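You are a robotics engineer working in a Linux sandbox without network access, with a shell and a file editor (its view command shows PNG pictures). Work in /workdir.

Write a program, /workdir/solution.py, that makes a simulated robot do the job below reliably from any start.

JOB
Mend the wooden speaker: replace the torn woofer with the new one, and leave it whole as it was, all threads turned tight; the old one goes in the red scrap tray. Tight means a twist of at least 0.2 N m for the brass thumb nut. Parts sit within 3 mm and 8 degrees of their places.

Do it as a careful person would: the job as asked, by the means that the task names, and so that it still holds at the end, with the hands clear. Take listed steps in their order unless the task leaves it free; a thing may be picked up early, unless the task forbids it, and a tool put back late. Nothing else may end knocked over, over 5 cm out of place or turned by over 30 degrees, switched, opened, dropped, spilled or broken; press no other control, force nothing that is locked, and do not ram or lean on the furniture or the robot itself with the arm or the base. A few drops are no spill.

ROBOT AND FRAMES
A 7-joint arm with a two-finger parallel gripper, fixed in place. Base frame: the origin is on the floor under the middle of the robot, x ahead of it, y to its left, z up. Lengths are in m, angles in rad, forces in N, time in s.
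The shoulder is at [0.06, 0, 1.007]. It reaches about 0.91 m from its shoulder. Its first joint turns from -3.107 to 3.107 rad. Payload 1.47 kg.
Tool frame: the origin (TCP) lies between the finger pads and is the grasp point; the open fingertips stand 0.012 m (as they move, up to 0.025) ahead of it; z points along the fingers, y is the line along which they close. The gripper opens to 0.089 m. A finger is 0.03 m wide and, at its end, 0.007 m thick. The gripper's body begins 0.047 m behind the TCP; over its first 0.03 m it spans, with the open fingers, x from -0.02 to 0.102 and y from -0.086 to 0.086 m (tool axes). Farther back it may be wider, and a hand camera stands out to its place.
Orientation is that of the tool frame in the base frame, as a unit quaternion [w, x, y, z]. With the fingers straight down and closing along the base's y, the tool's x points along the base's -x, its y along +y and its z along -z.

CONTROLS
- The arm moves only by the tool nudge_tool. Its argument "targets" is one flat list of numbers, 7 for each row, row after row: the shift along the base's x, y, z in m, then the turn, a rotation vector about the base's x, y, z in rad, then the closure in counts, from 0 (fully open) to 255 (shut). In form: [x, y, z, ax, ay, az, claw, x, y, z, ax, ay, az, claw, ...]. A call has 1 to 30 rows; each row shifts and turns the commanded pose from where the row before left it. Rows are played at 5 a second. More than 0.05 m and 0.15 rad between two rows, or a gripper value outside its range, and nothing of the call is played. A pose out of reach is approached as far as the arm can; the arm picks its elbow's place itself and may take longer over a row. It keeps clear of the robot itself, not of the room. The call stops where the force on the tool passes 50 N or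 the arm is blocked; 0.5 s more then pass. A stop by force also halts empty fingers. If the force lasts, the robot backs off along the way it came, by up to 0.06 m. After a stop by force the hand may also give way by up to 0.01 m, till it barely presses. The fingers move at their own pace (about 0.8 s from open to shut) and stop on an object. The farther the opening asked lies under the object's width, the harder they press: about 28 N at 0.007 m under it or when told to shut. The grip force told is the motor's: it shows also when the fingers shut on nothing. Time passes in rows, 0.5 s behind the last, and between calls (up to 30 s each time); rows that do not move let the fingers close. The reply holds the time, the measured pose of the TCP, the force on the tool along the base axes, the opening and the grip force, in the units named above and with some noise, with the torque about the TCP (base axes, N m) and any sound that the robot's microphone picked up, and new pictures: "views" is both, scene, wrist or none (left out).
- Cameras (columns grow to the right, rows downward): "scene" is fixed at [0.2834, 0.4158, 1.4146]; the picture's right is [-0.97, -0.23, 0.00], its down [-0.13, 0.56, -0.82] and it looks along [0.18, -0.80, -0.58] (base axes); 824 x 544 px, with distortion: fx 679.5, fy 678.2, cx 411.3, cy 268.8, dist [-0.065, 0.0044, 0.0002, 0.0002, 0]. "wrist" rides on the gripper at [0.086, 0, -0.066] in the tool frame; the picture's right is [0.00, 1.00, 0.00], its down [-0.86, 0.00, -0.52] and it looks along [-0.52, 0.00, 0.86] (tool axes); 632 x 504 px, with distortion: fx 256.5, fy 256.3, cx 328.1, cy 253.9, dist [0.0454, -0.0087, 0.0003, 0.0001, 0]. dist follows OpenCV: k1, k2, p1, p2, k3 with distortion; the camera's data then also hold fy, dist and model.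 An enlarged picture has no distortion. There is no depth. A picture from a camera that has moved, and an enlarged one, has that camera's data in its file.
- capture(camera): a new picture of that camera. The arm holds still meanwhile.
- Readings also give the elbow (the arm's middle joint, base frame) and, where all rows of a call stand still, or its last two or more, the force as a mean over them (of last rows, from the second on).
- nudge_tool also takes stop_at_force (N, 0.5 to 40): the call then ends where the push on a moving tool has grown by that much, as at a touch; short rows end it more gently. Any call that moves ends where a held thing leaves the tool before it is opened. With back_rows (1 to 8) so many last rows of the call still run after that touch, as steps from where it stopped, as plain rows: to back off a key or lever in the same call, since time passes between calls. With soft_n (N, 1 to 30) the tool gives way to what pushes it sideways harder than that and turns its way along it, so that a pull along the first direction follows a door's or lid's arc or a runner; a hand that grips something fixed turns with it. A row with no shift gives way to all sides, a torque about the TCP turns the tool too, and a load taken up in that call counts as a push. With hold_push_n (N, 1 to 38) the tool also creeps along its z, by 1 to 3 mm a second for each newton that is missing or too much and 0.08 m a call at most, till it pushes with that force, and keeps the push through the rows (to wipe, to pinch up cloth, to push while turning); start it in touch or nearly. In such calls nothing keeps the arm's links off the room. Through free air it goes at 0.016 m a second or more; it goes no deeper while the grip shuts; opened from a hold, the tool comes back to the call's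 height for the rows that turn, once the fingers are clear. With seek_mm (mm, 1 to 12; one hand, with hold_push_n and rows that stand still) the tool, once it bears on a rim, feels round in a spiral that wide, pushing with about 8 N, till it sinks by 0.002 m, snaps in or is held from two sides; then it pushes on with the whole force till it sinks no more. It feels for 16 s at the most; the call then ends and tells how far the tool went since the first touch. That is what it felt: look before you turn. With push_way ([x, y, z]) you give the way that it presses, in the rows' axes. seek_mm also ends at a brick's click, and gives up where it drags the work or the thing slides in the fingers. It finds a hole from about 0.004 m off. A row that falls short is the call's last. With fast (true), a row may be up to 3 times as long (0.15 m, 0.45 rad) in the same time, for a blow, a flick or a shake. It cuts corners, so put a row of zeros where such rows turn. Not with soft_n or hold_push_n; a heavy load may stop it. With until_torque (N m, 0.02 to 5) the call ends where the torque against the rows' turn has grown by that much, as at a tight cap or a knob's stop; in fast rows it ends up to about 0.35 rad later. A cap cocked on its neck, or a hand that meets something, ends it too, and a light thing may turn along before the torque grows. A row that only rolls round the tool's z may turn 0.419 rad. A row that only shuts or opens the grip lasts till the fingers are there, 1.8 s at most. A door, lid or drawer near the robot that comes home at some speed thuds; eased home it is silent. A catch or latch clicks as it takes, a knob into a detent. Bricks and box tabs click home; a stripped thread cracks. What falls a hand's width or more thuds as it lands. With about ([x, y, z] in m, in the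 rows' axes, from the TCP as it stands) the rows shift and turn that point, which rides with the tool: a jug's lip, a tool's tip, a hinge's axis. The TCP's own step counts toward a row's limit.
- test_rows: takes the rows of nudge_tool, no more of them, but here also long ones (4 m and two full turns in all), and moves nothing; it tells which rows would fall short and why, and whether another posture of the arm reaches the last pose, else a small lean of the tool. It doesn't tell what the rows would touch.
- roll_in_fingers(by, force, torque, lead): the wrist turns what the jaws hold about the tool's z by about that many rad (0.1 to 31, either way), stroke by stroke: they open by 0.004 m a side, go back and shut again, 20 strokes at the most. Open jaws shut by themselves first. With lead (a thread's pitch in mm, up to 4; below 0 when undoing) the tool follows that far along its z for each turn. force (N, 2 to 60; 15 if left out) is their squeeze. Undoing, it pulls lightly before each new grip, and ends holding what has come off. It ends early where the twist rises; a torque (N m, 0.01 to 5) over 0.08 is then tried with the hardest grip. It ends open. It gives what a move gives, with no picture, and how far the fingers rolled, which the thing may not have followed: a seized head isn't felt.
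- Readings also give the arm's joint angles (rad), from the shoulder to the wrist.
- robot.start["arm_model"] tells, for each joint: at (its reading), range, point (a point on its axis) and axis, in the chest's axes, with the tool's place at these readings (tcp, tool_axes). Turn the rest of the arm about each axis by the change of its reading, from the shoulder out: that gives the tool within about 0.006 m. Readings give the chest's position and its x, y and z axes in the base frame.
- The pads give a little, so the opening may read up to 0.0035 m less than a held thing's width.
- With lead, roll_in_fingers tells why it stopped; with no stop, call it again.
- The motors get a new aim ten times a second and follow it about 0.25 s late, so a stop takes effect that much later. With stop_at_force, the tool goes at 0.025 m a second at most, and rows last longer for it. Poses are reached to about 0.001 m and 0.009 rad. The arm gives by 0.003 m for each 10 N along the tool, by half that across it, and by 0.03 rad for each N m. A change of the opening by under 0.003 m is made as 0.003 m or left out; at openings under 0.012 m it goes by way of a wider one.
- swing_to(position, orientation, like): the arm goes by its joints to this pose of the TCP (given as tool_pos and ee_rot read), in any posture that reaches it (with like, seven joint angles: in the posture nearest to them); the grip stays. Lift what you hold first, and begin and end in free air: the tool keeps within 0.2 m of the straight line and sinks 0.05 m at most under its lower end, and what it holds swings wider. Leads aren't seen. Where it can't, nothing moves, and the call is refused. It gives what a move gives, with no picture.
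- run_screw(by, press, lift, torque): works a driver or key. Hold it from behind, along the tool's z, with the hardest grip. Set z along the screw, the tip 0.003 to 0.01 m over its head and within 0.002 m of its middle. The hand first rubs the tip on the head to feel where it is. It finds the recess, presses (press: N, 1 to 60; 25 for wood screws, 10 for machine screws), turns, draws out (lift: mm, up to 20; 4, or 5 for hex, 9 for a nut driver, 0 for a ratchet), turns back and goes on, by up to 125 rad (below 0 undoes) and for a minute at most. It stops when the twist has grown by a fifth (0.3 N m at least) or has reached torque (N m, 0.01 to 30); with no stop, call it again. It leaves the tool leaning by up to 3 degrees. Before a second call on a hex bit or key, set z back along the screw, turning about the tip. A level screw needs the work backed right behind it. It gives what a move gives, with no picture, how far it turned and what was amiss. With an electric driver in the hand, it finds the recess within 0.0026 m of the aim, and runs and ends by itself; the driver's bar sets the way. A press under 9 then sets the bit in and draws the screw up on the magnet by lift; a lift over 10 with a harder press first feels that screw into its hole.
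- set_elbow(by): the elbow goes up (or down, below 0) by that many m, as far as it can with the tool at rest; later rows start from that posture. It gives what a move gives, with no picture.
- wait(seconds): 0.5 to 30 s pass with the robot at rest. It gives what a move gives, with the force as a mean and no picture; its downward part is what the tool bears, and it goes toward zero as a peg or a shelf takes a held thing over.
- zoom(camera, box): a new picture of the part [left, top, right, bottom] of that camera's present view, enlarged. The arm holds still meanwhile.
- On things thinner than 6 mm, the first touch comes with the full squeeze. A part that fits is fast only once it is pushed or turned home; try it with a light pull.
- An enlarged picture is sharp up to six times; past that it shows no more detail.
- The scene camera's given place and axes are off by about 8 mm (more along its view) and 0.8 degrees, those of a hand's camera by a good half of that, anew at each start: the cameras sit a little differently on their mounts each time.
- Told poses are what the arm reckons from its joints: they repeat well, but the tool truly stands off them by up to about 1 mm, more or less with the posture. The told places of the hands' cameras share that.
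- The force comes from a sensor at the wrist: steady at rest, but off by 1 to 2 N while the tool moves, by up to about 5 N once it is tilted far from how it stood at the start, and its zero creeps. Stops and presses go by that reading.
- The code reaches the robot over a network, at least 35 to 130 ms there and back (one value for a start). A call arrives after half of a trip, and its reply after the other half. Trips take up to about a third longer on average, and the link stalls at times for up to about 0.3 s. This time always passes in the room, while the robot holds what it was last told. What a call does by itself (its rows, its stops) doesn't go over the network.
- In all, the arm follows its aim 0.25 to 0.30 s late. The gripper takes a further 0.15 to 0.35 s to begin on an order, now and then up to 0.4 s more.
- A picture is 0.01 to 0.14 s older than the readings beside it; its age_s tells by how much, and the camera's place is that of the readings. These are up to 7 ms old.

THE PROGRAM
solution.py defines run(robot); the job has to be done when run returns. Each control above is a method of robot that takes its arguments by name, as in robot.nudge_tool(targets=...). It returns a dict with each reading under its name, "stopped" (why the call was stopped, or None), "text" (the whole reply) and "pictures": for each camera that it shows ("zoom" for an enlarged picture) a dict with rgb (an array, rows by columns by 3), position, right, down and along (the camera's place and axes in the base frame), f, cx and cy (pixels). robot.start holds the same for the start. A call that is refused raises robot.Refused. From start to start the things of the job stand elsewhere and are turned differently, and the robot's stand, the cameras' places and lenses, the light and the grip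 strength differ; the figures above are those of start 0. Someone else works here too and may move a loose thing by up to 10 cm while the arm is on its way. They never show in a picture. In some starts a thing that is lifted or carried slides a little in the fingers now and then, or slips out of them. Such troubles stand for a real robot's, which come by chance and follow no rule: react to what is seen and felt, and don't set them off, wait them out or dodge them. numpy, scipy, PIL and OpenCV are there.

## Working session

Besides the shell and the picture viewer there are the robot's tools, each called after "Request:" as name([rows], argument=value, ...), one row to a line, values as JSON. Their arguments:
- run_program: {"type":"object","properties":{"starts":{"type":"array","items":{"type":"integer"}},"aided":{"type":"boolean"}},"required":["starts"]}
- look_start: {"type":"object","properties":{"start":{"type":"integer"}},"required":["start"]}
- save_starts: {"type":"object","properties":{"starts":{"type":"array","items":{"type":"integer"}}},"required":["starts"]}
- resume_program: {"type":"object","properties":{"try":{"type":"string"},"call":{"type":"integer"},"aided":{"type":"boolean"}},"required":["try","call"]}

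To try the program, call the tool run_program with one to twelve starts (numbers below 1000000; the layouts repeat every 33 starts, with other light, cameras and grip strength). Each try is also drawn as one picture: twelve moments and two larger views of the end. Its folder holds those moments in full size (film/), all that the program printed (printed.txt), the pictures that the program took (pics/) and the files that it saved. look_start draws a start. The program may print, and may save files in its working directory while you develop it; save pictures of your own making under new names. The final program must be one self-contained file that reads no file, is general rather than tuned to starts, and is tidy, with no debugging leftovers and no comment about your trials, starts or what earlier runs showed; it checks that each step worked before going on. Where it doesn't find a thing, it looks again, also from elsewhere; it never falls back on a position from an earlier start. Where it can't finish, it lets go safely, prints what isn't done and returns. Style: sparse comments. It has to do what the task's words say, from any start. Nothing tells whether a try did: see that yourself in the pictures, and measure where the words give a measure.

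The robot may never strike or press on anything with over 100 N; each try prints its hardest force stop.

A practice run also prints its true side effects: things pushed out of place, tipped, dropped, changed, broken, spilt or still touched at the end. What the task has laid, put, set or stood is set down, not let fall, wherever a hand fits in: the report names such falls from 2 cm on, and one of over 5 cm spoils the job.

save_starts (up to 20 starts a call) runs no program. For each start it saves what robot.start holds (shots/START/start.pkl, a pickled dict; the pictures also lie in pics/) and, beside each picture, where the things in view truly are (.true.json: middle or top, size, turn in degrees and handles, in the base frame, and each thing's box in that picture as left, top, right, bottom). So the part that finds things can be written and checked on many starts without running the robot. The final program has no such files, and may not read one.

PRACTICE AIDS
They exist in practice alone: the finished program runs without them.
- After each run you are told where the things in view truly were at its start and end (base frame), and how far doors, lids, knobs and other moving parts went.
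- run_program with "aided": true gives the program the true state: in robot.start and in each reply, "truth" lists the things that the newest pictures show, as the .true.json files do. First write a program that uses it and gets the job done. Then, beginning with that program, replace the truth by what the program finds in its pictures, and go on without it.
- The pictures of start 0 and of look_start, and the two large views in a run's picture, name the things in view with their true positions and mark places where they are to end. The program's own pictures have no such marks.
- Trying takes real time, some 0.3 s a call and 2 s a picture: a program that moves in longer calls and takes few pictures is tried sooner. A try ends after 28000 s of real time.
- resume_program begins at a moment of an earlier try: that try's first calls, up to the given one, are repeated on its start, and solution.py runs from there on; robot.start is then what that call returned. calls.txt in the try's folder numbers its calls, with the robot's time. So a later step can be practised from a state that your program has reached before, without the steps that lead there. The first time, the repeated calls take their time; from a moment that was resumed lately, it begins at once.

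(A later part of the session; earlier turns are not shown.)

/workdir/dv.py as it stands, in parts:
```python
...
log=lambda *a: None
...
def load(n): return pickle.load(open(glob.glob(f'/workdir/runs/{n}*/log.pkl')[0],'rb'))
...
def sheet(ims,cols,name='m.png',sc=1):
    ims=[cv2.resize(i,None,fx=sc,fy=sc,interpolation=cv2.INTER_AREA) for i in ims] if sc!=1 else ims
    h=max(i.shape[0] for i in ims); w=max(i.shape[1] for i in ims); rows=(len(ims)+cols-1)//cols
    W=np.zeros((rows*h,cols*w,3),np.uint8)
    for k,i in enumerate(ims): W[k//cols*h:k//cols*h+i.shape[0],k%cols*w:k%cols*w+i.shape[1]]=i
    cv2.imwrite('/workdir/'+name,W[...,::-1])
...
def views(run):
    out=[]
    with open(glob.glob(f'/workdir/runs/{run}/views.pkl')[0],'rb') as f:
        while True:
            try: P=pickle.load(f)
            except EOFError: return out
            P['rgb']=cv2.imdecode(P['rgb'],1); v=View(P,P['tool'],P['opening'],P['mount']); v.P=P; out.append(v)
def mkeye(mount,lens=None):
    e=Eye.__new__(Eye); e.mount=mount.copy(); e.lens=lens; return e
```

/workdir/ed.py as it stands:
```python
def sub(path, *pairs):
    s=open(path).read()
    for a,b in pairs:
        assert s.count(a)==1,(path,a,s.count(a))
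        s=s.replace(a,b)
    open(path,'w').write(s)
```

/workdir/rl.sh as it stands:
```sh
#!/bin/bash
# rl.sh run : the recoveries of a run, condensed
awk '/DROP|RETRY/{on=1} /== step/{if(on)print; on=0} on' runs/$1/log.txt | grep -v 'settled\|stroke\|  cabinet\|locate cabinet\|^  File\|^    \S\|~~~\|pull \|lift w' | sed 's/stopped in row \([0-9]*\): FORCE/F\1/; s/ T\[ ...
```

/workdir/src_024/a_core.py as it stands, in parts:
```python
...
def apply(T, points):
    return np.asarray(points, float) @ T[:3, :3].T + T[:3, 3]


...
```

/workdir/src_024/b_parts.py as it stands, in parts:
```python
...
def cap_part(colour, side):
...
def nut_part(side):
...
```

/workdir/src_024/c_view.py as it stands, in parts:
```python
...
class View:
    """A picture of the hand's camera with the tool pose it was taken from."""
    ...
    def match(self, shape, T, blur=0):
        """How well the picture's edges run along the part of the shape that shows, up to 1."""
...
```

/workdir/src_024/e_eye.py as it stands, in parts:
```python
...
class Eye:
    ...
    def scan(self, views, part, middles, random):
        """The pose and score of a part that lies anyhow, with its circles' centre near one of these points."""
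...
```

```bash
cd /workdir; for s in 71 75 77; do echo "=== $s"; ./rl.sh 024_start$s | head -70; done
```

```text
=== 71
 274 553 RETRY the hand was stopped on its way w0.0000 F[ 0. -0.1 0. ] j7 2.44 heard: thud | stopped in row 11: the held thing left the tool; the comm
 288 577 examine new woofer [15.87 59.78 79.3 ] (0.1189 0.6193 0.7393 y-45.1 t1.7) 1.0 0.82 te [ 0.92 -0.45 0.14] tilt 0
 298 594 examine new woofer [11.97 62.06 79.23] (0.1194 0.6203 0.7401 y-45.1 t0.6) 1.0 0.85 te [ 0.73 -0.8 -0.59] tilt 0
 298 594 sought 0.85
 305 614 locate new woofer (0.1199 0.6203 0.7400 y-45.2 t0.0) 0.87 [0.31 0.44 0.01 mm | 0.0 -0.0 -0.1 deg] te [ 0.49 -0.64 -0.51] tilt 0
 312 621 last look new woofer [-0.01 -0.36 0.03 mm | 0.0 -0.0 0.0 deg] 0.8 te [ 0.74 -0.39 -0.53] tilt 0
 317 628 grasp new woofer [0.04 -0.06 -0.10 mm | -0.1 -0.2 -0.1 deg] 0.0 w0.0220 F[0.2 0.7 0.1] j7 2.58 
 325 644 hold new woofer [-0.28 0.14 0.11 mm | 0.1 0.2 0.0 deg] 0.73 0.72 te [ 0.26 -1.25 -0.47] tilt 0
 328 652 lower 4 [ 0.04 -0.52 -0.09] w0.0220 F[-0.2 -0.3 -2.7] j7 1.09 F6
 329 653 lower 6 [-0.16 -0.42 -0.09] w0.0220 F[-1. -0.3 -1.7] j7 1.09 F3
 332 655 inspect new woofer [0.08 -0.07 -0.24 mm | 0.3 0.1 -0.3 deg] 0.73 1.0 te [ 0.56 -0.4 -0.22] tilt 0
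 332 655 == step 9 put_on clamp ring
 540 1092 RETRY the black cap is not where it was w0.0220 F[0.1 0. 0. ] j7 -2.15 
 552 1108 examine black cap [43. 19.5 74.9] (0.4307 0.1947 0.7401 y11.9 t1.2) 1.0 0.64 te [ 0.24 0.11 -1.08] tilt 0
 561 1124 examine black cap [43.08 19.49 74.91] (0.4307 0.1947 0.7396 y159.0 t0.7) 1.0 0.63 te [ 0.2 0.38 -0.56] tilt 0
 561 1124 sought 0.63
 561 1124 odd grip (0.4264 0.1983 0.7734 y140.5 t1.6) lean -0.04 left 0.00 w 0.0160 cost 1.1 [0.]
 565 1144 grasp black cap [-0.27 0.15 0.71 mm | -0.0 -0.2 0.1 deg] 0.03 w0.0160 F[ 0. -0.1 0.3] j7 -1.84 
 566 1146 aside black cap (0.7450 -0.0150 0.7400 y-130.0 t0.0) (0.7487 -0.0106 0.7731 y49.9 t2.6) -0.89
 569 1157 hold black cap [0.36 0.00 -0.18 mm | 0.0 -1.6 0.0 deg] 0.75 0.47 te [ 0.71 -0.12 -0.67] tilt 1
 571 1163 lower 3.5 [ 0.22 0.2 -0.47] w0.0160 F[-0.1 0.3 0.7] j7 -0.91 F7
 580 1175 locate black cap (0.7454 -0.0152 0.7404 y-0.0 t0.0) 0.74 [-0.08 0.41 0.40 mm | -0.0 0.0 130.0 deg] te [-0.37 0.2 -1.4 ] tilt 0
 584 1182 last look black cap [0.21 -0.24 -0.00 mm | -0.0 -0.0 0.0 deg] 0.53 te [-0.35 0.52 -1. ] tilt 0
 586 1186 grasp black cap [0.05 -0.40 -0.10 mm | -0.1 0.0 -0.1 deg] 0.0 w0.0156 F[-0.1 -0.1 0.1] j7 0.62 
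 589 1192 ! nudge_tool stopped in row 10: the held thing left the tool; the commanded pose is now the measured one heard: thud
 589 1192 RETRY the hand was stopped on its way w0.0000 F[0.3 0.2 0.5] j7 0.67 heard: thud | stopped in row 10: the held thing left the tool; the comm
 603 1210 examine black cap [67.73 4.1 83.1 ] (0.6961 0.0708 0.8185 y-38.4 t84.4) -0.1 0.34 te [120.77 77.35 -69.55] tilt 90
 622 1244 try [81. 14. 74.] 0.77
 631 1256 examine black cap [81. 14. 74.9] (0.8292 0.1639 0.7485 y133.2 t89.3) -0.01 0.49 te [ 1.23 -1.18 -0.35] tilt 90
 640 1271 examine black cap [82.25 15.78 74.84] (0.8289 0.1632 0.7480 y-48.1 t87.8) 0.04 0.49 te [ 1.47 -0.52 -0.37] tilt 90
 640 1271 sought 0.62
 640 1271 odd grip (0.8182 0.1535 0.7692 y42.1 t28.1) lean -1.04 left 0.74 w 0.0160 cost 5.5 [0.87]
 644 1286 grasp black cap [0.41 -0.07 -0.29 mm | 0.1 0.1 -0.1 deg] 0.49 w0.0156 F[0.7 0.1 0.9] j7 -0.82 
 645 1289 aside black cap (0.7450 -0.0150 0.7400 y-80.0 t0.0) (0.7469 -0.0255 0.7708 y-80.0 t17.2) 1.36
 650 1306 lower 3.5 [-0.05 -0.22 0.33] w0.0156 F[0. 0.2 1.1] j7 1.10 F6
 661 1321 examine black cap [74.5 -1.5 74.9] (0.7459 -0.0212 0.7479 y-170.5 t88.7) 0.02 0.59 te [ 0.62 -0.69 -0.14] tilt 90
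 670 1334 examine black cap [74.45 -1.23 74.81] (0.7460 -0.0214 0.7485 y8.2 t88.7) 0.02 0.56 te [ 0.62 -0.51 -0.71] tilt 90
 670 1334 sought 0.56
 670 1334 odd grip (0.7445 -0.0121 0.7707 y99.0 t12.0) lean 1.76 left 0.61 w 0.0160 cost 3.3 [0.]
 675 1352 grasp black cap [0.43 0.40 -0.06 mm | -0.2 0.4 -0.1 deg] 0.21 w0.0156 F[0. 0.3 0.4] j7 -1.79 
 676 1355 aside black cap (0.5350 0.4900 0.7400 y120.0 t0.0) (0.5433 0.4756 0.7658 y120.0 t65.9) -1.32
 681 1374 lower 3.5 [-0.31 0.59 14.58] w0.0156 F[-1.4 2.3 1.2] j7 -2.16 F11 J[ 0.24 1.15 0.39 1.19 0.88 1.17 -2.16]
 681 1374 RETRY the black cap did not come down where it should w0.0156 F[-1.4 2.3 1.2] j7 -2.16 F11 J[ 0.24 1.15 0.39 1.19 0.88 1.17 -2.16]
 682 1376 aside black cap (0.2050 0.5300 0.7400 y140.0 t0.0) (0.2177 0.5193 0.7658 y140.0 t65.9) -1.17
 687 1391 hold black cap [3.88 0.44 0.94 mm | 0.0 4.8 -0.0 deg] 0.13 0.02 te [ 2.52 -1.06 3.03] tilt 33
 689 1396 lower 3.5 [ 0.76 -0.12 -1.52] w0.0156 F[-0.6 1.1 0.6] j7 -2.58 F7 J[ 0.68 0.74 0.26 1.94 1.27 1.05 -2.58]
 704 1419 examine black cap [20.5 53. 74.9] (0.2116 0.5248 0.7402 y137.5 t1.3) 1.0 0.65 te [ 0.27 0. -1.23] tilt 0
 713 1435 examine black cap [21.17 52.5 74.92] (0.2113 0.5247 0.7398 y-164.5 t0.8) 1.0 0.59 te [ 0.64 0.17 -0.83] tilt 0
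 713 1435 sought 0.59
 713 1435 odd grip (0.2066 0.5217 0.7737 y-145.7 t1.6) lean -0.04 left 0.00 w 0.0160 cost 1.1 [0.]
 719 1454 grasp black cap [0.45 0.21 0.46 mm | 0.3 0.1 0.2 deg] 0.03 w0.0160 F[-0.1 0.2 0.4] j7 -2.24 
 720 1457 aside black cap (0.7450 -0.0150 0.7400 y-120.0 t0.0) (0.7497 -0.0105 0.7733 y44.8 t2.3) -0.8
 724 1473 hold black cap [1.21 -0.28 -0.34 mm | -0.2 -1.7 -0.0 deg] 0.73 0.36 te [0.84 0.35 0.83] tilt 1
 726 1479 lower 3.5 [ 0.83 -0.58 -0.49] w0.0160 F[-0.2 0.4 0.6] j7 -0.91 F8
 736 1492 locate black cap (0.7445 -0.0157 0.7404 y-0.0 t0.0) 0.74 [0.88 -0.08 0.37 mm | -0.0 0.0 120.0 deg] te [ 0.51 -0.27 -1.37] tilt 0
 741 1500 last look black cap [0.16 -0.17 -0.00 mm | -0.0 0.0 0.0 deg] 0.56 te [ 0.51 -0.04 -1. ] tilt 0
 746 1506 grasp black cap [0.07 -0.05 -0.20 mm | -0.0 0.3 -0.1 deg] 0.0 w0.0160 F[ 0.2 0.1 -0.3] j7 0.61 
 753 1516 hold black cap [-0.84 -0.02 -0.51 mm | -0.0 0.7 0.0 deg] 0.67 0.51 te [ 0.52 -1.46 0.5 ] tilt 0
 757 1521 lower 4 [-0.38 0.02 0.7 ] w0.0160 F[-0.5 0.2 0.3] j7 0.68 F5
 758 1523 ! nudge_tool stopped in row 9: the force on the tool changed by as much as was asked; the commanded pose now lies on the row's line, as far 
 758 1523 lower 22 [-0.48 -0.18 -0.4 ] w0.0160 F[-2.9 0.5 1.3] j7 0.68 heard: snap | F9
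 761 1526 inspect black cap [-0.26 -0.11 -0.01 mm | -0.0 0.0 0.0 deg] 0.64 0.3 te [-0.53 -0.49 0.01] tilt 0
 761 1526 == step 17 put_on wire guard
=== 75
 131 275 RETRY the hand was stopped on its way w0.0000 F[ 0.1 -0.5 0.2] j7 2.59 stopped in row 5: the held thing left the tool; the commanded pose is 
 145 294 examine nut [49.95 24.47 74.98] (0.4985 0.2446 0.7404 y118.3 t2.0) 1.0 0.45 te [ 0.48 -0.39 -0.37] tilt 0
 154 312 examine nut [49.85 24.43 75.01] (0.4991 0.2440 0.7405 y-59.1 t1.5) 1.0 0.44 te [-0.06 -0.16 -0.46] tilt 0
 154 312 sought 0.44
 154 312 odd grip (0.4973 0.2482 0.7711 y113.1 t1.9) lean 0.06 left 0.00 w 0.0255 cost 0.9 [0.]
 158 332 grasp nut [0.06 0.63 0.21 mm | -0.0 0.2 -0.2 deg] 0.03 w0.0255 F[ 0.2 -0.2 0.5] j7 -1.33 
 159 334 aside nut (0.5000 0.2500 0.7400 y-120.0 t0.0) (0.4981 0.2467 0.7705 y-119.8 t3.5) 2.6
 163 349 hold nut [-0.22 0.02 -0.32 mm | -0.0 -1.5 -0.0 deg] 0.68 0.27 te [-0.72 -0.47 0.18] tilt 2
 165 354 lower 3.5 [0.31 0.04 0.55] w0.0255 F[ 0.1 -0.4 0.8] j7 2.69 F6
 170 364 locate nut (0.5000 0.2498 0.7390 y0.0 t0.0) 0.85 [0.20 0.11 -1.03 mm | 0.0 0.0 120.0 deg] te [0.01 0.23 1.03] tilt 0
 171 364 == step 5 take_off nut
 215 464 RETRY the hand was stopped on its way w0.0000 F[ 0. -0.2 0. ] j7 0.82 stopped in row 13: the held thing left the tool; the commanded pose is 
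 229 480 examine nut [59.35 17.17 84.17] (0.5972 0.1531 0.8417 y42.2 t40.2) -0.76 0.43 te [ 0.5 -0.31 -0.37] tilt 140
 247 518 try [63.5 10. 74. ] 0.56
 256 529 examine nut [63.5 10. 83.58] (0.6328 0.1365 0.8113 y-99.7 t69.1) -0.36 0.32 te [-41.41 15.87 27.22] tilt 140
 265 548 examine nut [63.92 14.3 80.78] none False 0.0 
 265 548 try [66. -0.5 74. ] 0.68
 274 563 examine nut [66. -0.5 83.17] (0.6350 0.0243 0.8082 y70.6 t59.5) -0.51 0.3 te [-43.27 136.99 31.38] tilt 140
 283 581 examine nut [64.1 1.83 80.32] (0.6378 0.0230 0.8005 y-125.1 t70.0) -0.34 0.21 te [-46.49 138.63 37.91] tilt 140
 283 581 try [58.5 16.5 74. ] 0.37
 292 595 examine nut [58.5 16.5 84.17] (0.5971 0.1530 0.8417 y-179.6 t40.5) -0.76 0.41 te [ 0.78 -0.16 -0.35] tilt 140
 292 595 try [63. 18.5 74. ] 0.3
 301 611 examine nut [63. 18.5 74.98] (0.5897 0.2296 0.7455 y116.3 t73.7) -0.28 0.31 te [-94.42 15.65 3.46] tilt 0
 310 626 examine nut [59.63 23.62 74.28] (0.5920 0.2241 0.7429 y95.5 t71.3) -0.32 0.29 te [-96.72 21.26 6.37] tilt 0
 310 626 try [59.5 13. 74. ] 0.3
 319 640 examine nut [59.5 13. 84.78] (0.5971 0.1530 0.8410 y-138.0 t40.9) -0.76 0.36 te [ 0.53 -0.3 0.31] tilt 140
 319 640 try [65. 15. 74.] 0.3
 328 656 examine nut [65. 15. 74.98] (0.6222 0.1958 0.7727 y87.1 t75.5) -0.25 0.35 te [-30.99 -43.52 65.03] tilt 140
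 337 672 examine nut [62.89 20.24 77.03] (0.6275 0.1979 0.7643 y156.1 t71.3) -0.32 0.23 te [-36.24 -45.52 73.93] tilt 140
 337 672 try [59.5 9.5 74. ] 0.3
 346 686 examine nut [59.5 9.5 81.58] (0.5422 0.0623 0.8199 y97.1 t57.3) -0.54 0.27 te [47.92 94.03 19.87] tilt 140
 355 702 examine nut [55.04 6.32 81.46] (0.5536 0.0634 0.8205 y-106.8 t75.4) 0.25 0.16 te [49.17 93.25 13.7 ] tilt 140
 355 702 try [56. 8.5 74. ] 0.3
 364 716 examine nut [56. 8.5 81.58] (0.5540 0.0604 0.8405 y-12.3 t48.8) -0.66 0.25 te [36.84 95.55 0.08] tilt 140
 373 732 examine nut [56.12 6.19 83.41] (0.5499 0.0571 0.8367 y-11.4 t69.4) -0.35 0.19 te [39.6 98.87 1.75] tilt 140
 373 732 try [67. 11.5 74. ] 0.3
 382 746 examine nut [67. 11.5 74.98] none False 0.0 
 382 746 try [60. 6. 74.] 0.3
 391 762 examine nut [60. 6. 81.58] (0.5588 0.0689 0.8291 y17.6 t57.9) 0.53 0.18 te [43.13 88.52 3.17] tilt 140
 391 762 try [62.5 22. 74. ] 0.25
 400 779 examine nut [62.5 22. 75.38] none False 0.0 
 400 779 try [56.5 5. 74. ] 0.3
 409 797 examine nut [56.5 5. 81.58] (0.5876 0.0552 0.8008 y44.7 t64.9) -0.42 0.27 te [ 6.96 107.93 38.15] tilt 140
 418 812 examine nut [58.96 4.66 79.67] (0.5807 0.0553 0.7933 y-114.5 t58.7) -0.52 0.26 te [ 15.6 107.69 46.35] tilt 140
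 418 812 try [70.5 11.5 74. ] 0.3
 427 827 examine nut [70.5 11.5 74.98] (0.6683 0.1060 0.7506 y147.9 t62.4) -0.46 0.21 te [-76.61 46.56 88.68] tilt 140
 436 843 examine nut [67.43 11.22 74.6 ] none False 0.0 
 436 843 try [53. 5. 74.] 0.3
 445 854 examine nut [53. 5. 84.78] (0.5446 0.0630 0.8257 y109.4 t79.1) -0.19 0.24 te [44.52 93.31 11.61] tilt 140
 454 870 examine nut [55.42 6.4 82.39] (0.5541 0.0651 0.8219 y114.3 t69.5) 0.35 0.18 te [48.41 92.75 11.66] tilt 140
 454 870 try [70.5 8. 74. ] 0.3
 463 885 examine nut [70.5 8. 74.98] none False 0.0 
 463 885 try [48.5 5. 74. ] 0.3
 472 909 examine nut [48.5 5. 74.98] none False 0.0 
 472 909 sought 0.29
 472 909 Traceback (most recent call last):
<run_path>.Unfinished: the nut was not found

=== 77
 394 764 RETRY the nut is not where it was w0.0380 F[-0.4 0. -0.2] j7 1.10 
 406 781 examine nut [74.5 -2.5 74.98] none False 0.0 
 432 832 try [76. -4. 74.] 0.9
 443 845 examine nut [76. -4. 74.98] none False 0.0 
 443 845 try [72.5 -2.5 74. ] 0.6
 452 860 examine nut [72.5 -2.5 74.98] none False 0.0 
 452 860 try [76. -0.5 74. ] 0.46
 461 874 examine nut [76. -0.5 74.98] none False 0.0 
 461 874 try [72.5 2. 74. ] 0.3
 470 888 examine nut [72.5 2. 74.98] none False 0.0 
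 470 888 try [69. -1. 74.] 0.3
 479 903 examine nut [69. -1. 74.98] none False 0.0 
 479 903 try [69. 2.5 74. ] 0.3
 488 916 examine nut [69. 2.5 74.98] none False 0.0 
 488 916 try [76. 5. 74.] 0.3
 497 930 examine nut [76. 5. 74.98] none False 0.0 
 497 930 try [72.5 5.5 74. ] 0.3
 506 943 examine nut [72.5 5.5 74.98] none False 0.0 
 506 943 try [65.5 -2.5 74. ] 0.3
 515 959 examine nut [65.5 -2.5 74.98] (0.6038 -0.0785 0.7522 y-139.0 t59.7) -0.5 0.24 te [137.93 49.23 -1.71] tilt 0
 524 974 examine nut [60.98 -7.26 74.73] (0.6057 -0.0854 0.7470 y159.8 t74.9) -0.26 0.26 te [135.55 55.55 1.84] tilt 0
 524 974 try [76. 8.5 74. ] 0.3
 533 991 examine nut [76. 8.5 74.98] (0.7319 0.0767 0.7555 y48.5 t77.6) -0.21 0.23 te [ 9.01 -97.15 -7.03] tilt 0
 543 1010 examine nut [73.9 7.04 75.34] none False 0.0 
 543 1010 try [63. -6. 74.] 0.3
 552 1021 examine nut [63. -6. 74.98] (0.6244 -0.0866 0.7394 y-33.6 t67.0) 0.39 0.18 te [126.3 66.03 4.87] tilt 0
 552 1021 try [72.5 9.5 74. ] 0.3
 561 1041 examine nut [72.5 9.5 83.17] (0.7294 0.0898 0.7538 y113.5 t90.0) 0.0 0.28 te [ 10.16 -117.55 -6.79] tilt 0
 570 1058 examine nut [73.84 9.36 75.38] (0.7311 0.0880 0.7599 y-36.2 t70.6) -0.33 0.28 te [ 9.85 -117.25 -10.55] tilt 0
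 570 1058 try [61. -2.5 74. ] 0.3
 579 1078 examine nut [61. -2.5 74.98] none False 0.0 
 579 1078 try [74.5 13. 74. ] 0.3
 588 1094 examine nut [74.5 13. 74.98] (0.7468 0.0979 0.8000 y137.5 t58.6) 0.52 0.22 te [ 3.7 -119.05 -56.63] tilt 0
 597 1115 examine nut [74.05 9.25 80.51] (0.7447 0.0999 0.7979 y-53.6 t64.5) 0.43 0.34 te [ 6.15 -120.8 -53.93] tilt 0
 597 1115 try [71. 13.5 74. ] 0.3
 606 1134 examine nut [71. 13.5 74.98] none False 0.0 
 606 1134 try [58. 1. 74.] 0.3
 615 1156 examine nut [58. 1. 74.98] (0.5450 0.0470 0.7948 y98.9 t78.6) 0.2 0.35 te [ 85.74 138.64 48.79] tilt 0
 624 1183 examine nut [55.23 5.31 79.68] (0.5596 0.0559 0.8025 y145.8 t77.1) -0.22 0.14 te [ 81.63 138.53 44.02] tilt 0
 624 1183 sought 0.37
 624 1183 odd grip (0.7329 0.0899 0.8251 y-139.7 t3.9) lean 1.06 left 0.00 w 0.0255 cost 49.0 [23.9]
 628 1200 RETRY the fingers met something over the nut w0.0384 F[ 0. 0. -0.3] j7 2.48 
 640 1217 examine nut [73.8 9.42 83.17] (0.7334 0.0738 0.7673 y-134.5 t75.5) -0.25 0.25 te [ 7.7 -94.13 -18.57] tilt 0
 650 1233 examine nut [74.02 6.73 76.49] none False 0.0 
 674 1278 try [76.5 -3. 74. ] 0.9
 686 1294 examine nut [76.5 -3. 74.98] none False 0.0 
 686 1294 try [73. -2.5 74. ] 0.7
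 695 1307 examine nut [73. -2.5 74.98] none False 0.0 
 695 1307 try [74. 9.5 74. ] 0.3
 704 1321 examine nut [74. 9.5 83.17] (0.7231 0.0961 0.7569 y-7.5 t70.5) -0.33 0.18 te [ 17.87 -125.37 -7.58] tilt 0
 704 1321 try [74. 6. 74.] 0.3
 713 1336 examine nut [74. 6. 74.98] (0.7312 0.0914 0.7729 y91.5 t75.1) -0.26 0.25 te [ 9.69 -120.82 -24.09] tilt 0
 722 1349 examine nut [73.83 9.75 77.04] none False 0.0 
 722 1349 try [74. 13. 74.] 0.3
 731 1363 examine nut [74. 13. 74.98] none False 0.0 
 731 1363 try [77.5 9.5 74. ] 0.3
 740 1377 examine nut [77.5 9.5 74.98] (0.7364 0.0878 0.8132 y-41.1 t55.8) -0.56 0.27 te [ 5.27 -116.6 -62.23] tilt 0
 749 1392 examine nut [74.25 9.31 80.77] none False 0.0 
 749 1392 try [70.5 14. 74. ] 0.3
 758 1402 examine nut [70.5 14. 74.98] none False 0.0 
 758 1402 try [70.5 3.5 74. ] 0.3
 767 1417 examine nut [70.5 3.5 74.98] (0.6963 0.0183 0.8092 y-172.9 t61.1) 0.48 0.32 te [ 53.71 -47.94 -65.61] tilt 0
 776 1432 examine nut [69.07 2.48 81.39] none False 0.0 
 776 1432 try [74.5 19.5 74. ] 0.3
 785 1443 examine nut [74.5 19.5 74.98] (0.6989 0.1394 0.7681 y-31.3 t60.9) -0.49 0.31 te [-67.54 46.58 80.27] tilt 0
 794 1457 examine nut [70.54 14.5 76.34] none False 0.0 
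 794 1457 try [67.5 17.5 74. ] 0.3
 803 1469 examine nut [67.5 17.5 74.98] none False 0.0 
 803 1469 try [69.5 0. 74. ] 0.3
 812 1484 examine nut [69.5 0. 74.98] none False 0.0 
```

```bash
cd /workdir && ./rl.sh 024_start79 | grep 'inspect\|RETRY\|examine\|sought\|== step\|tighten' | head -60; grep -B12 -m1 RETRY runs/024_start79/log.txt | cut -c1-200
```

```text
 471 918 RETRY the nut does not sit right w0.0384 F[-0.5 0.4 0.4] j7 -0.01 
 483 932 examine nut [61.57 8.78 86.28] (0.6153 0.0871 0.8385 y171.2 t0.7) 1.0 0.38 te [-0.31 -0.15 -0.49] tilt 0
 492 953 examine nut [61.53 8.72 84.82] (0.6157 0.0869 0.8383 y-0.9 t1.7) 1.0 0.36 te [-0.55 -0.03 -0.3 ] tilt 0
 492 953 sought 0.43
 504 986 inspect nut [-0.29 -0.48 -0.28 mm | 0.0 -0.0 -0.0 deg] 0.25 0.6 te [-0.25 -0.53 0.28] tilt 0
 517 1000 inspect nut [0.04 -0.03 0.60 mm | 0.0 0.0 -0.0 deg] 0.14 0.6 te [-0.76 -0.75 -0.6 ] tilt 0
 517 1000 RETRY the nut does not sit right w0.0396 F[-0.6 0.3 0.2] j7 0.01 
 529 1013 examine nut [61.57 8.78 86.28] (0.6156 0.0868 0.8384 y123.5 t1.3) 1.0 0.38 te [-0.61 0.09 -0.39] tilt 0
 538 1035 examine nut [61.56 8.7 84.81] (0.6149 0.0868 0.8381 y-10.8 t1.3) 1.0 0.35 te [-0.01 0.07 -0.1 ] tilt 0
 566 1082 examine nut [68. -0.5 83.17] (0.6359 -0.0205 0.8240 y135.9 t59.2) -0.51 0.28 te [-95.11 -9.53 24.58] tilt 0
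 575 1101 examine nut [64.32 -2.46 81.9 ] (0.6391 -0.0213 0.8288 y103.6 t65.8) -0.41 0.24 te [-98.68 -8.55 19.08] tilt 0
 584 1117 examine nut [62.5 10.5 74.98] (0.6059 0.0956 0.8120 y-13.1 t60.7) -0.49 0.29 te [ 6.08 -13.93 36.39] tilt 0
 593 1134 examine nut [61.01 10.3 80.73] (0.6090 0.1163 0.7934 y93.1 t62.3) 0.47 0.28 te [ 9.05 -23.9 48.34] tilt 0
 602 1148 examine nut [60.5 5.5 81.58] (0.6155 0.0870 0.8383 y-159.1 t1.1) 1.0 0.36 te [-0.36 -0.03 -0.33] tilt 0
 611 1163 examine nut [61.53 8.71 84.81] (0.6152 0.0870 0.8382 y-11.0 t0.3) 1.0 0.37 te [-0.2 -0.01 -0.21] tilt 0
 611 1163 sought 0.42
 620 1190 inspect nut [-0.40 -0.45 -0.61 mm | 0.0 -0.0 0.0 deg] 0.29 0.9 te [-0.17 -0.61 0.61] tilt 0
 633 1204 inspect nut [-0.15 -0.51 0.31 mm | 0.0 0.0 0.0 deg] 0.26 0.6 te [-0.36 -0.43 -0.31] tilt 0
 633 1204 RETRY the nut does not sit right w0.0396 F[-0.4 0.1 0.4] j7 -0.11 
 645 1216 examine nut [61.57 8.78 86.28] (0.6152 0.0869 0.8383 y-159.5 t0.8) 1.0 0.36 te [-0.19 0.03 -0.32] tilt 0
 654 1232 examine nut [61.52 8.7 84.81] (0.6153 0.0869 0.8381 y125.4 t0.6) 1.0 0.38 te [-0.27 -0.01 -0.14] tilt 0
 654 1232 sought 0.45
 664 1260 inspect nut [-0.31 -0.51 0.05 mm | 0.0 -0.0 -0.0 deg] 0.35 0.6 te [-0.21 -0.51 -0.05] tilt 0
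 664 1260 == step 14 tighten nut
 687 1298 RETRY the nut does not sit right w0.0396 F[-0.3 0.4 0.2] j7 -0.06 
 699 1311 examine nut [54.66 -3.16 86.28] (0.5463 -0.0323 0.8384 y-67.5 t0.8) 1.0 0.4 te [-0.24 -0.65 -0.38] tilt 0
 708 1326 examine nut [54.62 -3.24 84.81] (0.5462 -0.0328 0.8379 y1.6 t2.5) 1.0 0.32 te [-0.01 -0.48 0.08] tilt 0
 735 1369 examine nut [54.5 -3. 86.28] (0.5461 -0.0323 0.8381 y-167.5 t0.9) 1.0 0.37 te [-0.1 -0.63 -0.12] tilt 0
 744 1384 examine nut [54.61 -3.24 84.79] (0.5460 -0.0327 0.8379 y-167.7 t1.1) 1.0 0.32 te [-0.07 -0.38 0.12] tilt 0
 753 1400 examine nut [54.5 -6.5 74.98] (0.5456 -0.0325 0.8379 y61.4 t2.0) 1.0 0.34 te [ 0.25 -0.66 0.12] tilt 0
 762 1417 examine nut [54.58 -3.23 84.76] (0.5459 -0.0322 0.8385 y114.3 t1.3) 1.0 0.36 te [ 0.06 -0.66 -0.47] tilt 0
 762 1417 sought 0.46
 775 1447 inspect nut [-0.37 -0.47 -0.75 mm | 0.0 -0.0 -0.0 deg] 0.26 1.0 te [ 0. -1.17 0.75] tilt 0
 788 1461 inspect nut [0.19 -0.50 0.41 mm | 0.0 -0.0 -0.0 deg] 0.23 0.7 te [-0.47 -0.87 -0.41] tilt 0
 788 1461 RETRY the nut does not sit right w0.0389 F[-0.6 0.2 0.3] j7 -0.07 
 800 1474 examine nut [54.66 -3.16 86.28] (0.5460 -0.0325 0.8380 y158.8 t0.6) 1.0 0.38 te [ 0.07 -0.54 0.04] tilt 0
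 809 1490 examine nut [54.59 -3.24 84.77] (0.5461 -0.0327 0.8383 y-168.0 t1.2) 1.0 0.37 te [ 0.02 -0.4 -0.26] tilt 0
 809 1490 sought 0.44
 820 1519 inspect nut [-0.35 -0.43 -0.44 mm | 0.0 -0.0 -0.0 deg] 0.19 0.7 te [-0.04 -1.2 0.44] tilt 0
 833 1533 inspect nut [0.04 -0.07 0.65 mm | 0.0 0.0 0.0 deg] 0.18 0.7 te [-0.56 -1.32 -0.65] tilt 0
 833 1533 RETRY the nut does not sit right w0.0384 F[-0.6 0.3 0.5] j7 -0.05 
 845 1547 examine nut [54.66 -3.16 86.28] (0.5461 -0.0330 0.8380 y1.8 t1.3) 1.0 0.38 te [ 0.02 -0.15 -0. ] tilt 0
 854 1563 examine nut [54.6 -3.28 84.78] (0.5461 -0.0326 0.8382 y2.1 t1.0) 1.0 0.36 te [ 0.01 -0.46 -0.2 ] tilt 0
 854 1563 sought 0.43
 865 1592 inspect nut [-0.34 -0.41 -0.40 mm | 0.0 0.0 -0.0 deg] 0.2 0.7 te [-0.06 -1.21 0.4 ] tilt 0
 878 1607 inspect nut [0.07 -0.47 0.17 mm | 0.0 0.0 0.0 deg] 0.26 0.5 te [-0.38 -0.95 -0.17] tilt 0
 878 1607 RETRY the nut does not sit right w0.0389 F[-0.6 0.2 0.3] j7 -0.02 
 890 1620 examine nut [54.66 -3.16 86.28] (0.5459 -0.0328 0.8381 y-168.6 t1.0) 1.0 0.36 te [ 0.08 -0.32 -0.09] tilt 0
 899 1637 examine nut [54.59 -3.26 84.78] (0.5458 -0.0326 0.8382 y113.2 t0.4) 1.0 0.37 te [ 0.2 -0.48 -0.21] tilt 0
 899 1637 sought 0.44
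 908 1665 inspect nut [-0.37 -0.47 -0.82 mm | 0.0 -0.0 -0.0 deg] 0.23 1.0 te [ 0. -1.17 0.82] tilt 0
 921 1679 inspect nut [-0.18 -0.27 0.17 mm | 0.0 -0.0 0.0 deg] 0.44 0.4 te [ 0.1 -0.47 -0.17] tilt 0
 921 1679 == step 15 put_on red cap
 445   865 == step 13 tighten thumb nut
 448   870    settled 0.7 [0.10 0.06 -0.40 mm | 0.3 -0.1 -0.1 deg]
 449   870 last look thumb nut [-0.58 -0.82 -0.05 mm | 0.0 0.0 -0.0 deg] 0.61 true-est [ 0.17 -0.38  0.05] yaw 43.1 tilt 0
 449   870    settled 1.0 [0.10 0.06 -0.40 mm | 0.3 -0.1 -0.1 deg]
 453   875    settled 0.5 [0.24 0.09 -0.10 mm | 0.2 -0.2 -0.1 deg]
 454   876 grasp thumb nut [0.47 0.89 -0.30 mm | -0.1 -0.1 0.0 deg] 0.0 w0.0252 F[-1.2 -1.2 -0.1] T[-0.14 -0.03 -0.02] j7 0.68 
 455   902    ! roll_in_fingers the twist at the wrist rose to the torque asked for
 455   902 tighten [615.   87.9 866.5] w0.0384 F[-0.4  0.4 -0.1] T[-0.08 -0.06  0.  ] j7 0.98 fingers rolled: 3.054 | strokes: 4 | stopped: the twist at the wrist rose to the torque asked for
 458   904 inspect thumb nut [-0.30 -0.45 -0.26 mm | 0.0 -0.0 -0.0 deg] 0.23 0.6 true-est [-0.26 -0.56  0.26] yaw -151.9 tilt 0
 461   908 locate cabinet (0.6122 0.0095 0.7398 y-30.1 t0.0) 0.74 [0.22 -0.55 -0.20 mm | -0.0 0.0 -0.1 deg] true-est [-0.21 -0.47 -0.3 ] yaw 0.1 tilt 0
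 461   908    cabinet [0.14 -0.57 0.07 mm | 0.0 -0.0 0.0 deg]
 471   918 inspect thumb nut [0.10 -0.49 0.45 mm | 0.0 0.0 0.0 deg] 0.29 0.7 true-est [-0.59 -0.33 -0.45] yaw -151.9 tilt 0
 471   918 RETRY the thumb nut does not sit right w0.0384 F[-0.5  0.4  0.4] T[-0.07 -0.07 -0.02] j7 -0.01 
```

```bash
cd /workdir && cat show.py; grep -B8 -m1 RETRY runs/024_start77/log.txt | cut -c1-200; python - <<'E'
from dv import *
V=views('024_start77'); a=[v for v in V if 388<=v.P['call']<=406]; print([v.P['call'] for v in a])
W=views('024_start79'); b=[v for v in W if 449<=v.P['call']<=471]; print([v.P['call'] for v in b])
sheet([v.rgb for v in a+b],4,sc=.62)
E
```

```text
from dv import *
import sys
V=views(sys.argv[1]); want=[int(a) for a in sys.argv[3:]]
ims=[]
for c in want:
    v=min(V,key=lambda v:abs(v.P['call']-c)); im=v.rgb.copy(); cv2.putText(im,str(v.P['call']),(5,25),0,.8,(0,255,0),2); ims.append(im)
    print(v.P['call'],[(x['name'],x.get('centre'),x.get('tilt')) for x in v.P['truth'] or [] if x['name'] in('clamp ring','brass thumb nut','woofer')])
sheet(ims,int(sys.argv[2]))
 378   740    stroke 12 [636.6 190.6 867.3] w0.0253 F[-0.3  2.8 -0.3] T[-0.01 -0.04  0.  ] j7 2.23 
 381   747    stroke 3 [636.4 189.1 867.6] w0.0260 F[-1.1  0.2  0.3] T[ 0.06 -0.02  0.02] j7 -1.22 
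 382   749 pull True [0.10 -0.01 -0.00 mm | -0.0 0.0 -0.0 deg] w0.0260 F[-1.2  0.  -0.3] T[-0.02 -0.02 -0.02] j7 -1.22 stopped in row 5: FORCE
 386   752 inspect thumb nut [0.43 -0.02 0.39 mm | 0.0 0.0 0.0 deg] 0.55 0.6 true-est [-1.01  0.18 -0.39] yaw 129.6 tilt 0
 386   752 == step 11 put_on thumb nut
 389   757 locate cabinet (0.6073 0.1179 0.7400 y-49.5 t0.0) 0.76 [-0.09 -0.26 -0.03 mm | -0.0 0.0 0.1 deg] true-est [-0.27  0.08 -0.47] yaw -0.5 tilt 0
 389   757    cabinet [-0.29 -0.05 0.15 mm | 0.0 -0.0 0.1 deg]
 394   764 locate thumb nut none 0.0 none 
 394   764 RETRY the thumb nut is not where it was w0.0380 F[-0.4  0.  -0.2] T[ 0.   -0.06  0.  ] j7 1.10 
[389, 390, 394, 397, 400, 403, 406]
[449, 458, 461, 462, 465, 468, 471]
```

View /workdir/m.png

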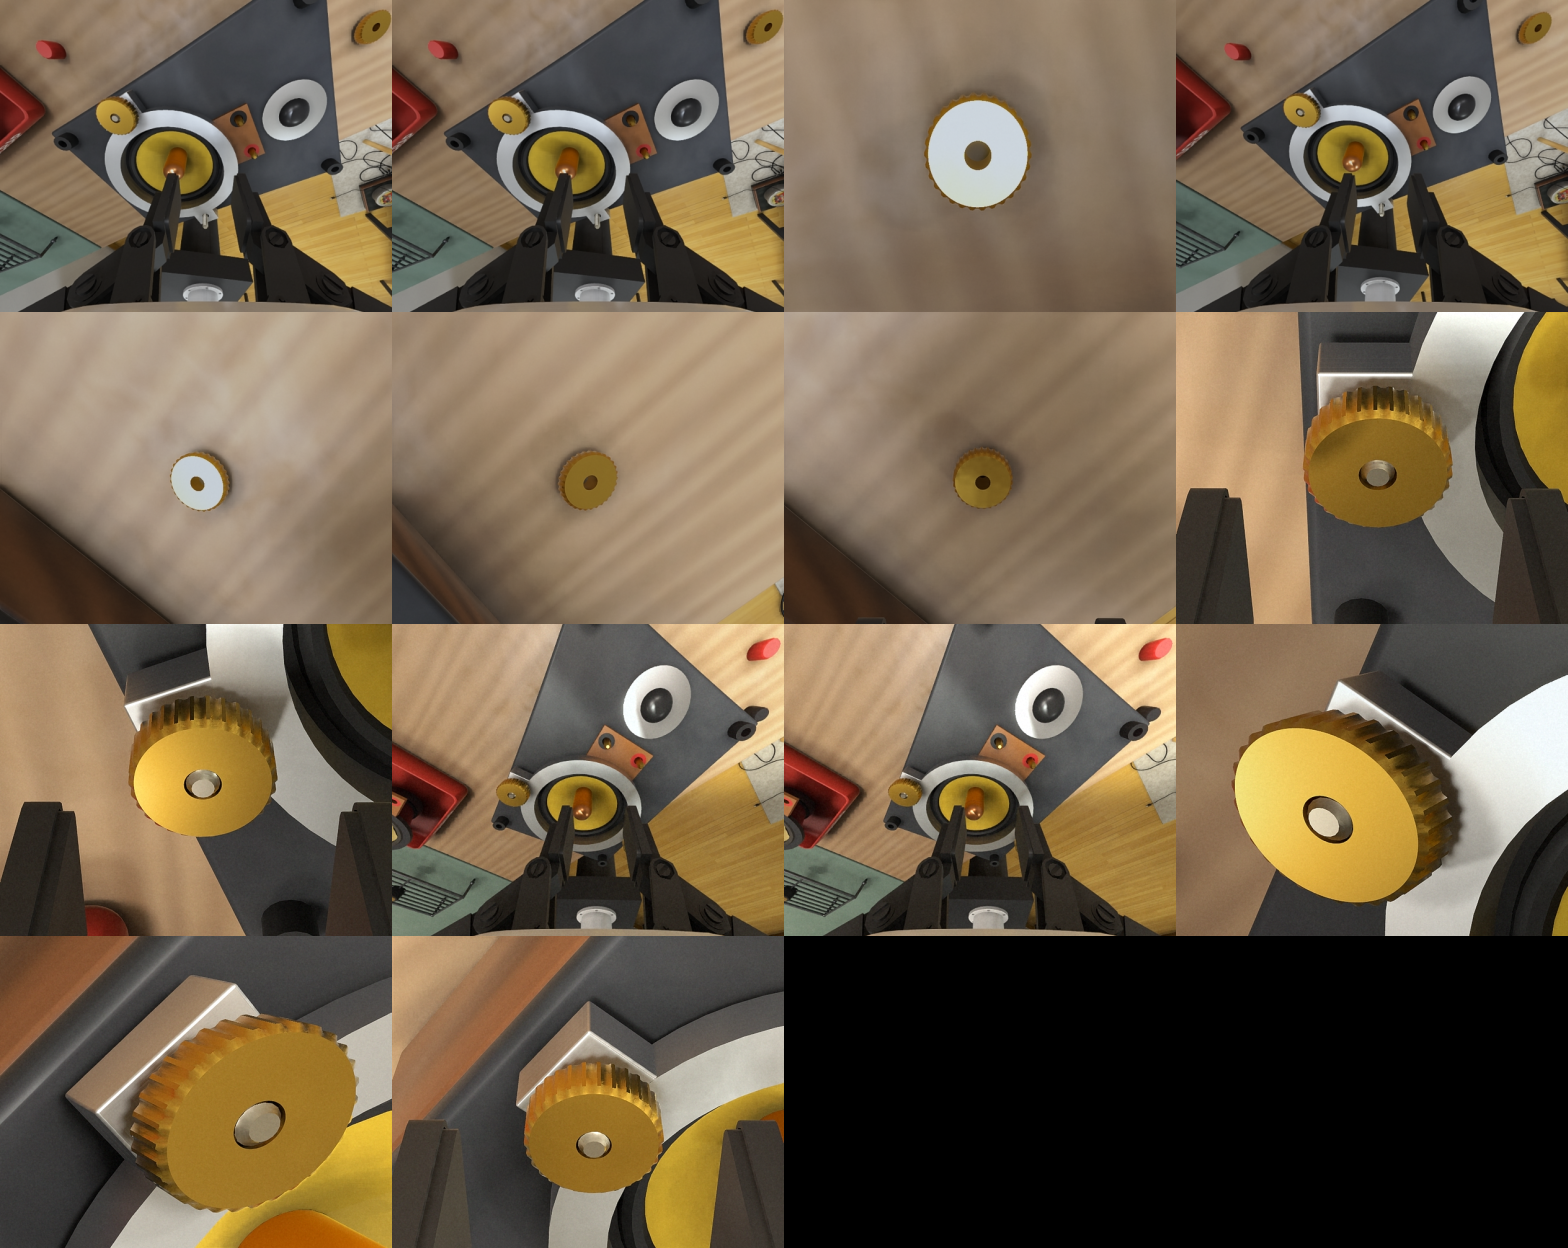

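```bash
cd /workdir; cat dd.py; cat t22.py; grep -c examine runs/02[234]*/log.txt; du -sh runs; df -h /workdir | tail -1
```

```text
from dv import *
def drops(starts=(3,4,5,6,7,9,11,22)):
    for s in starts:
        V={v.P['call']:v for v in views(f'021_start{s}')}
        with open(f'runs/021_start{s}/drops.pkl','rb') as f:
            while True:
                try: d=pickle.load(f)
                except EOFError: break
                d['s']=s; d['views']=[V[c] for c in d['calls']]; d['V']=V; yield d
from dd import *
import sys
mk={'red cap':lambda:cap_part('red',-1),'black cap':lambda:cap_part('black',1),'thumb nut':lambda:nut_part(1),'clamp ring':ring_part,'wire guard':guard_part,'torn woofer':lambda:woofer_part('torn woofer'),'new woofer':lambda:woofer_part('new woofer')}
rng=np.random.default_rng(1); ims=[]
for d in drops([int(a) for a in sys.argv[2:]] or (3,4,5,6,7,9,11,22)):
    if not any(k in d['name'] for k in sys.argv[1].split(',')): continue
    p=mk[d['name']](); V=d['views'][1::2] if p.wall else d['views'][::2]; e=mkeye(V[0].P['mount']); c=np.array(d['truth']['centre'])
    span=.035 if p.wall else .12; N=120000
    off=rng.uniform(-.5,.5,2)*span
    lo,hi=((.07,.115) if c[2]>.8 else (.005,.02)) if p.wall else (-.03,.15)
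    M=np.hstack([c[:2]+off+rng.uniform(-span,span,(N,2)),TABLE+np.maximum(rng.uniform(lo,hi,(N,1)),0 if p.wall else p.middle()[2])])
    t0=time.time(); T,sc=e.scan(V,p,M,rng)
    if T is None: print(d['s'],d['name'],'none'); continue
    cc=apply(T,(0.0165 if 'woofer' in p.name else 0,0,p.size[2]/2))
    print(d['s'],d['name'],'sc %.2f err %.1f tilt %.0f/%d  %.0fs'%(sc,np.linalg.norm(cc-c)*1000,np.degrees(np.arccos(min(1,T[2,2]))),d['truth']['tilt'],time.time()-t0),flush=True)
    ims.append(draw(V[0],p.solid if p.wall else p.shape,e.into(V[0],T)))
runs/022_start34/log.txt:0
runs/022_start35/log.txt:2
runs/022_start36/log.txt:24
runs/022_start38/log.txt:65
runs/023_start36/log.txt:268
runs/023_start37/log.txt:20
runs/023_start38/log.txt:187
runs/023_start39/log.txt:17
runs/024_start69/log.txt:0
runs/024_start71/log.txt:11
runs/024_start73/log.txt:0
runs/024_start75/log.txt:28
runs/024_start76/log.txt:0
runs/024_start77/log.txt:46
runs/024_start78/log.txt:0
runs/024_start79/log.txt:24
6.5G	runs
/dev/vda        252G  8.0G   74G  10% /
```

```bash
cd /workdir && cat > mk24.py <<'E'
from dv import *
import sys,re
mk={'red cap':lambda:cap_part('red',-1),'black cap':lambda:cap_part('black',1),'thumb nut':lambda:nut_part(1)}
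key={'red cap':'red terminal cap','black cap':'black terminal cap','thumb nut':'brass thumb nut'}
rng=np.random.default_rng(1); out=[]
for run in sys.argv[2:]:
    V=views(run)
    for l in open(f'runs/{run}/log.txt'):
        m=re.match(r'\s*(\d+)\s+\d+ examine (red cap|black cap|thumb nut) \[.*?\] \((\S+) (\S+) (\S+) y\S+ t\S+\) (\S+) (\S+)',l)
        if not m or float(m[7])<.27: continue
        c=int(m[1]); W=[v for v in V if c-12<v.P['call']<=c][-3:]
        p=mk[m[2]](); e=mkeye(W[0].P['mount']); pos=np.array([float(m[k]) for k in (3,4,5)])
        T,sc=e.scan(W,p,pos+rng.uniform(-.011,.011,(1200,3)),rng)
        if T is None: continue
        cc=apply(T,(0,0,p.size[2]/2))
        L=[x for v in W for x in v.P['truth'] or [] if x['name']==key[m[2]] and 'centre' in x]
        x=min(L,key=lambda x:np.linalg.norm(cc-x['centre'])) if L else None
        err=np.linalg.norm(cc-x['centre']) if L else 1
        P=[dict(v.P,rgb=cv2.imencode('.jpg',v.rgb,[1,97])[1]) for v in W]
        out.append(dict(run=run,call=c,name=m[2],T=T,sc=sc,err=err,tilt=x and x['tilt'],P=P,logged=float(m[7])))
    print(run,len(out),flush=True)
pickle.dump(out,open(sys.argv[1],'wb'))
E
(timeout 570 python mk24.py ex_a.pkl 022_start36 022_start38 023_start36 023_start37 023_start39 024_start71 > a.txt 2>&1 &  timeout 570 python mk24.py ex_b.pkl 023_start38 024_start75 024_start77 024_start79 > b.txt 2>&1; wait); cat a.txt b.txt
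```

```text
022_start36 16
022_start38 32bash:  6680 Killed                     timeout 570 python mk24.py ex_b.pkl 023_start38 024_start75 024_start77 024_start79 > b.txt 2>&1
```

```bash
cd /workdir && free -g | head -2 && cat >> dv.py <<'E'
def raw(run):
    out=[]
    with open(glob.glob(f'/workdir/runs/{run}/views.pkl')[0],'rb') as f:
        while True:
            try: out.append(pickle.load(f))
            except EOFError: return out
def mkview(P):
    P=dict(P,rgb=cv2.imdecode(P['rgb'],1)); v=View(P,P['tool'],P['opening'],P['mount']); v.P=P; return v
E
python - <<'E'
from ed import sub
sub('mk24.py',("V=views(run)","V=raw(run)"),("W=[v for v in V if c-12<v.P['call']<=c][-3:]","P=[v for v in V if c-12<v['call']<=c][-3:]; W=[mkview(v) for v in P]"),("        P=[dict(v.P,rgb=cv2.imencode('.jpg',v.rgb,[1,97])[1]) for v in W]\n",""))
E
export OMP_NUM_THREADS=1 OPENBLAS_NUM_THREADS=1; (python mk24.py ex_a.pkl 022_start36 022_start38 023_start36 023_start37 023_start39 024_start71 > a.txt 2>&1 &  python mk24.py ex_b.pkl 023_start38 024_start75 024_start77 024_start79 > b.txt 2>&1; wait); cat a.txt b.txt
```

```text
               total        used        free      shared  buff/cache   available
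Mem:               3           0           3           0           0           3
Still running in the background as job /tmp/bash_jobs.1000/e9fccb2adc50 (pid 6706).
```

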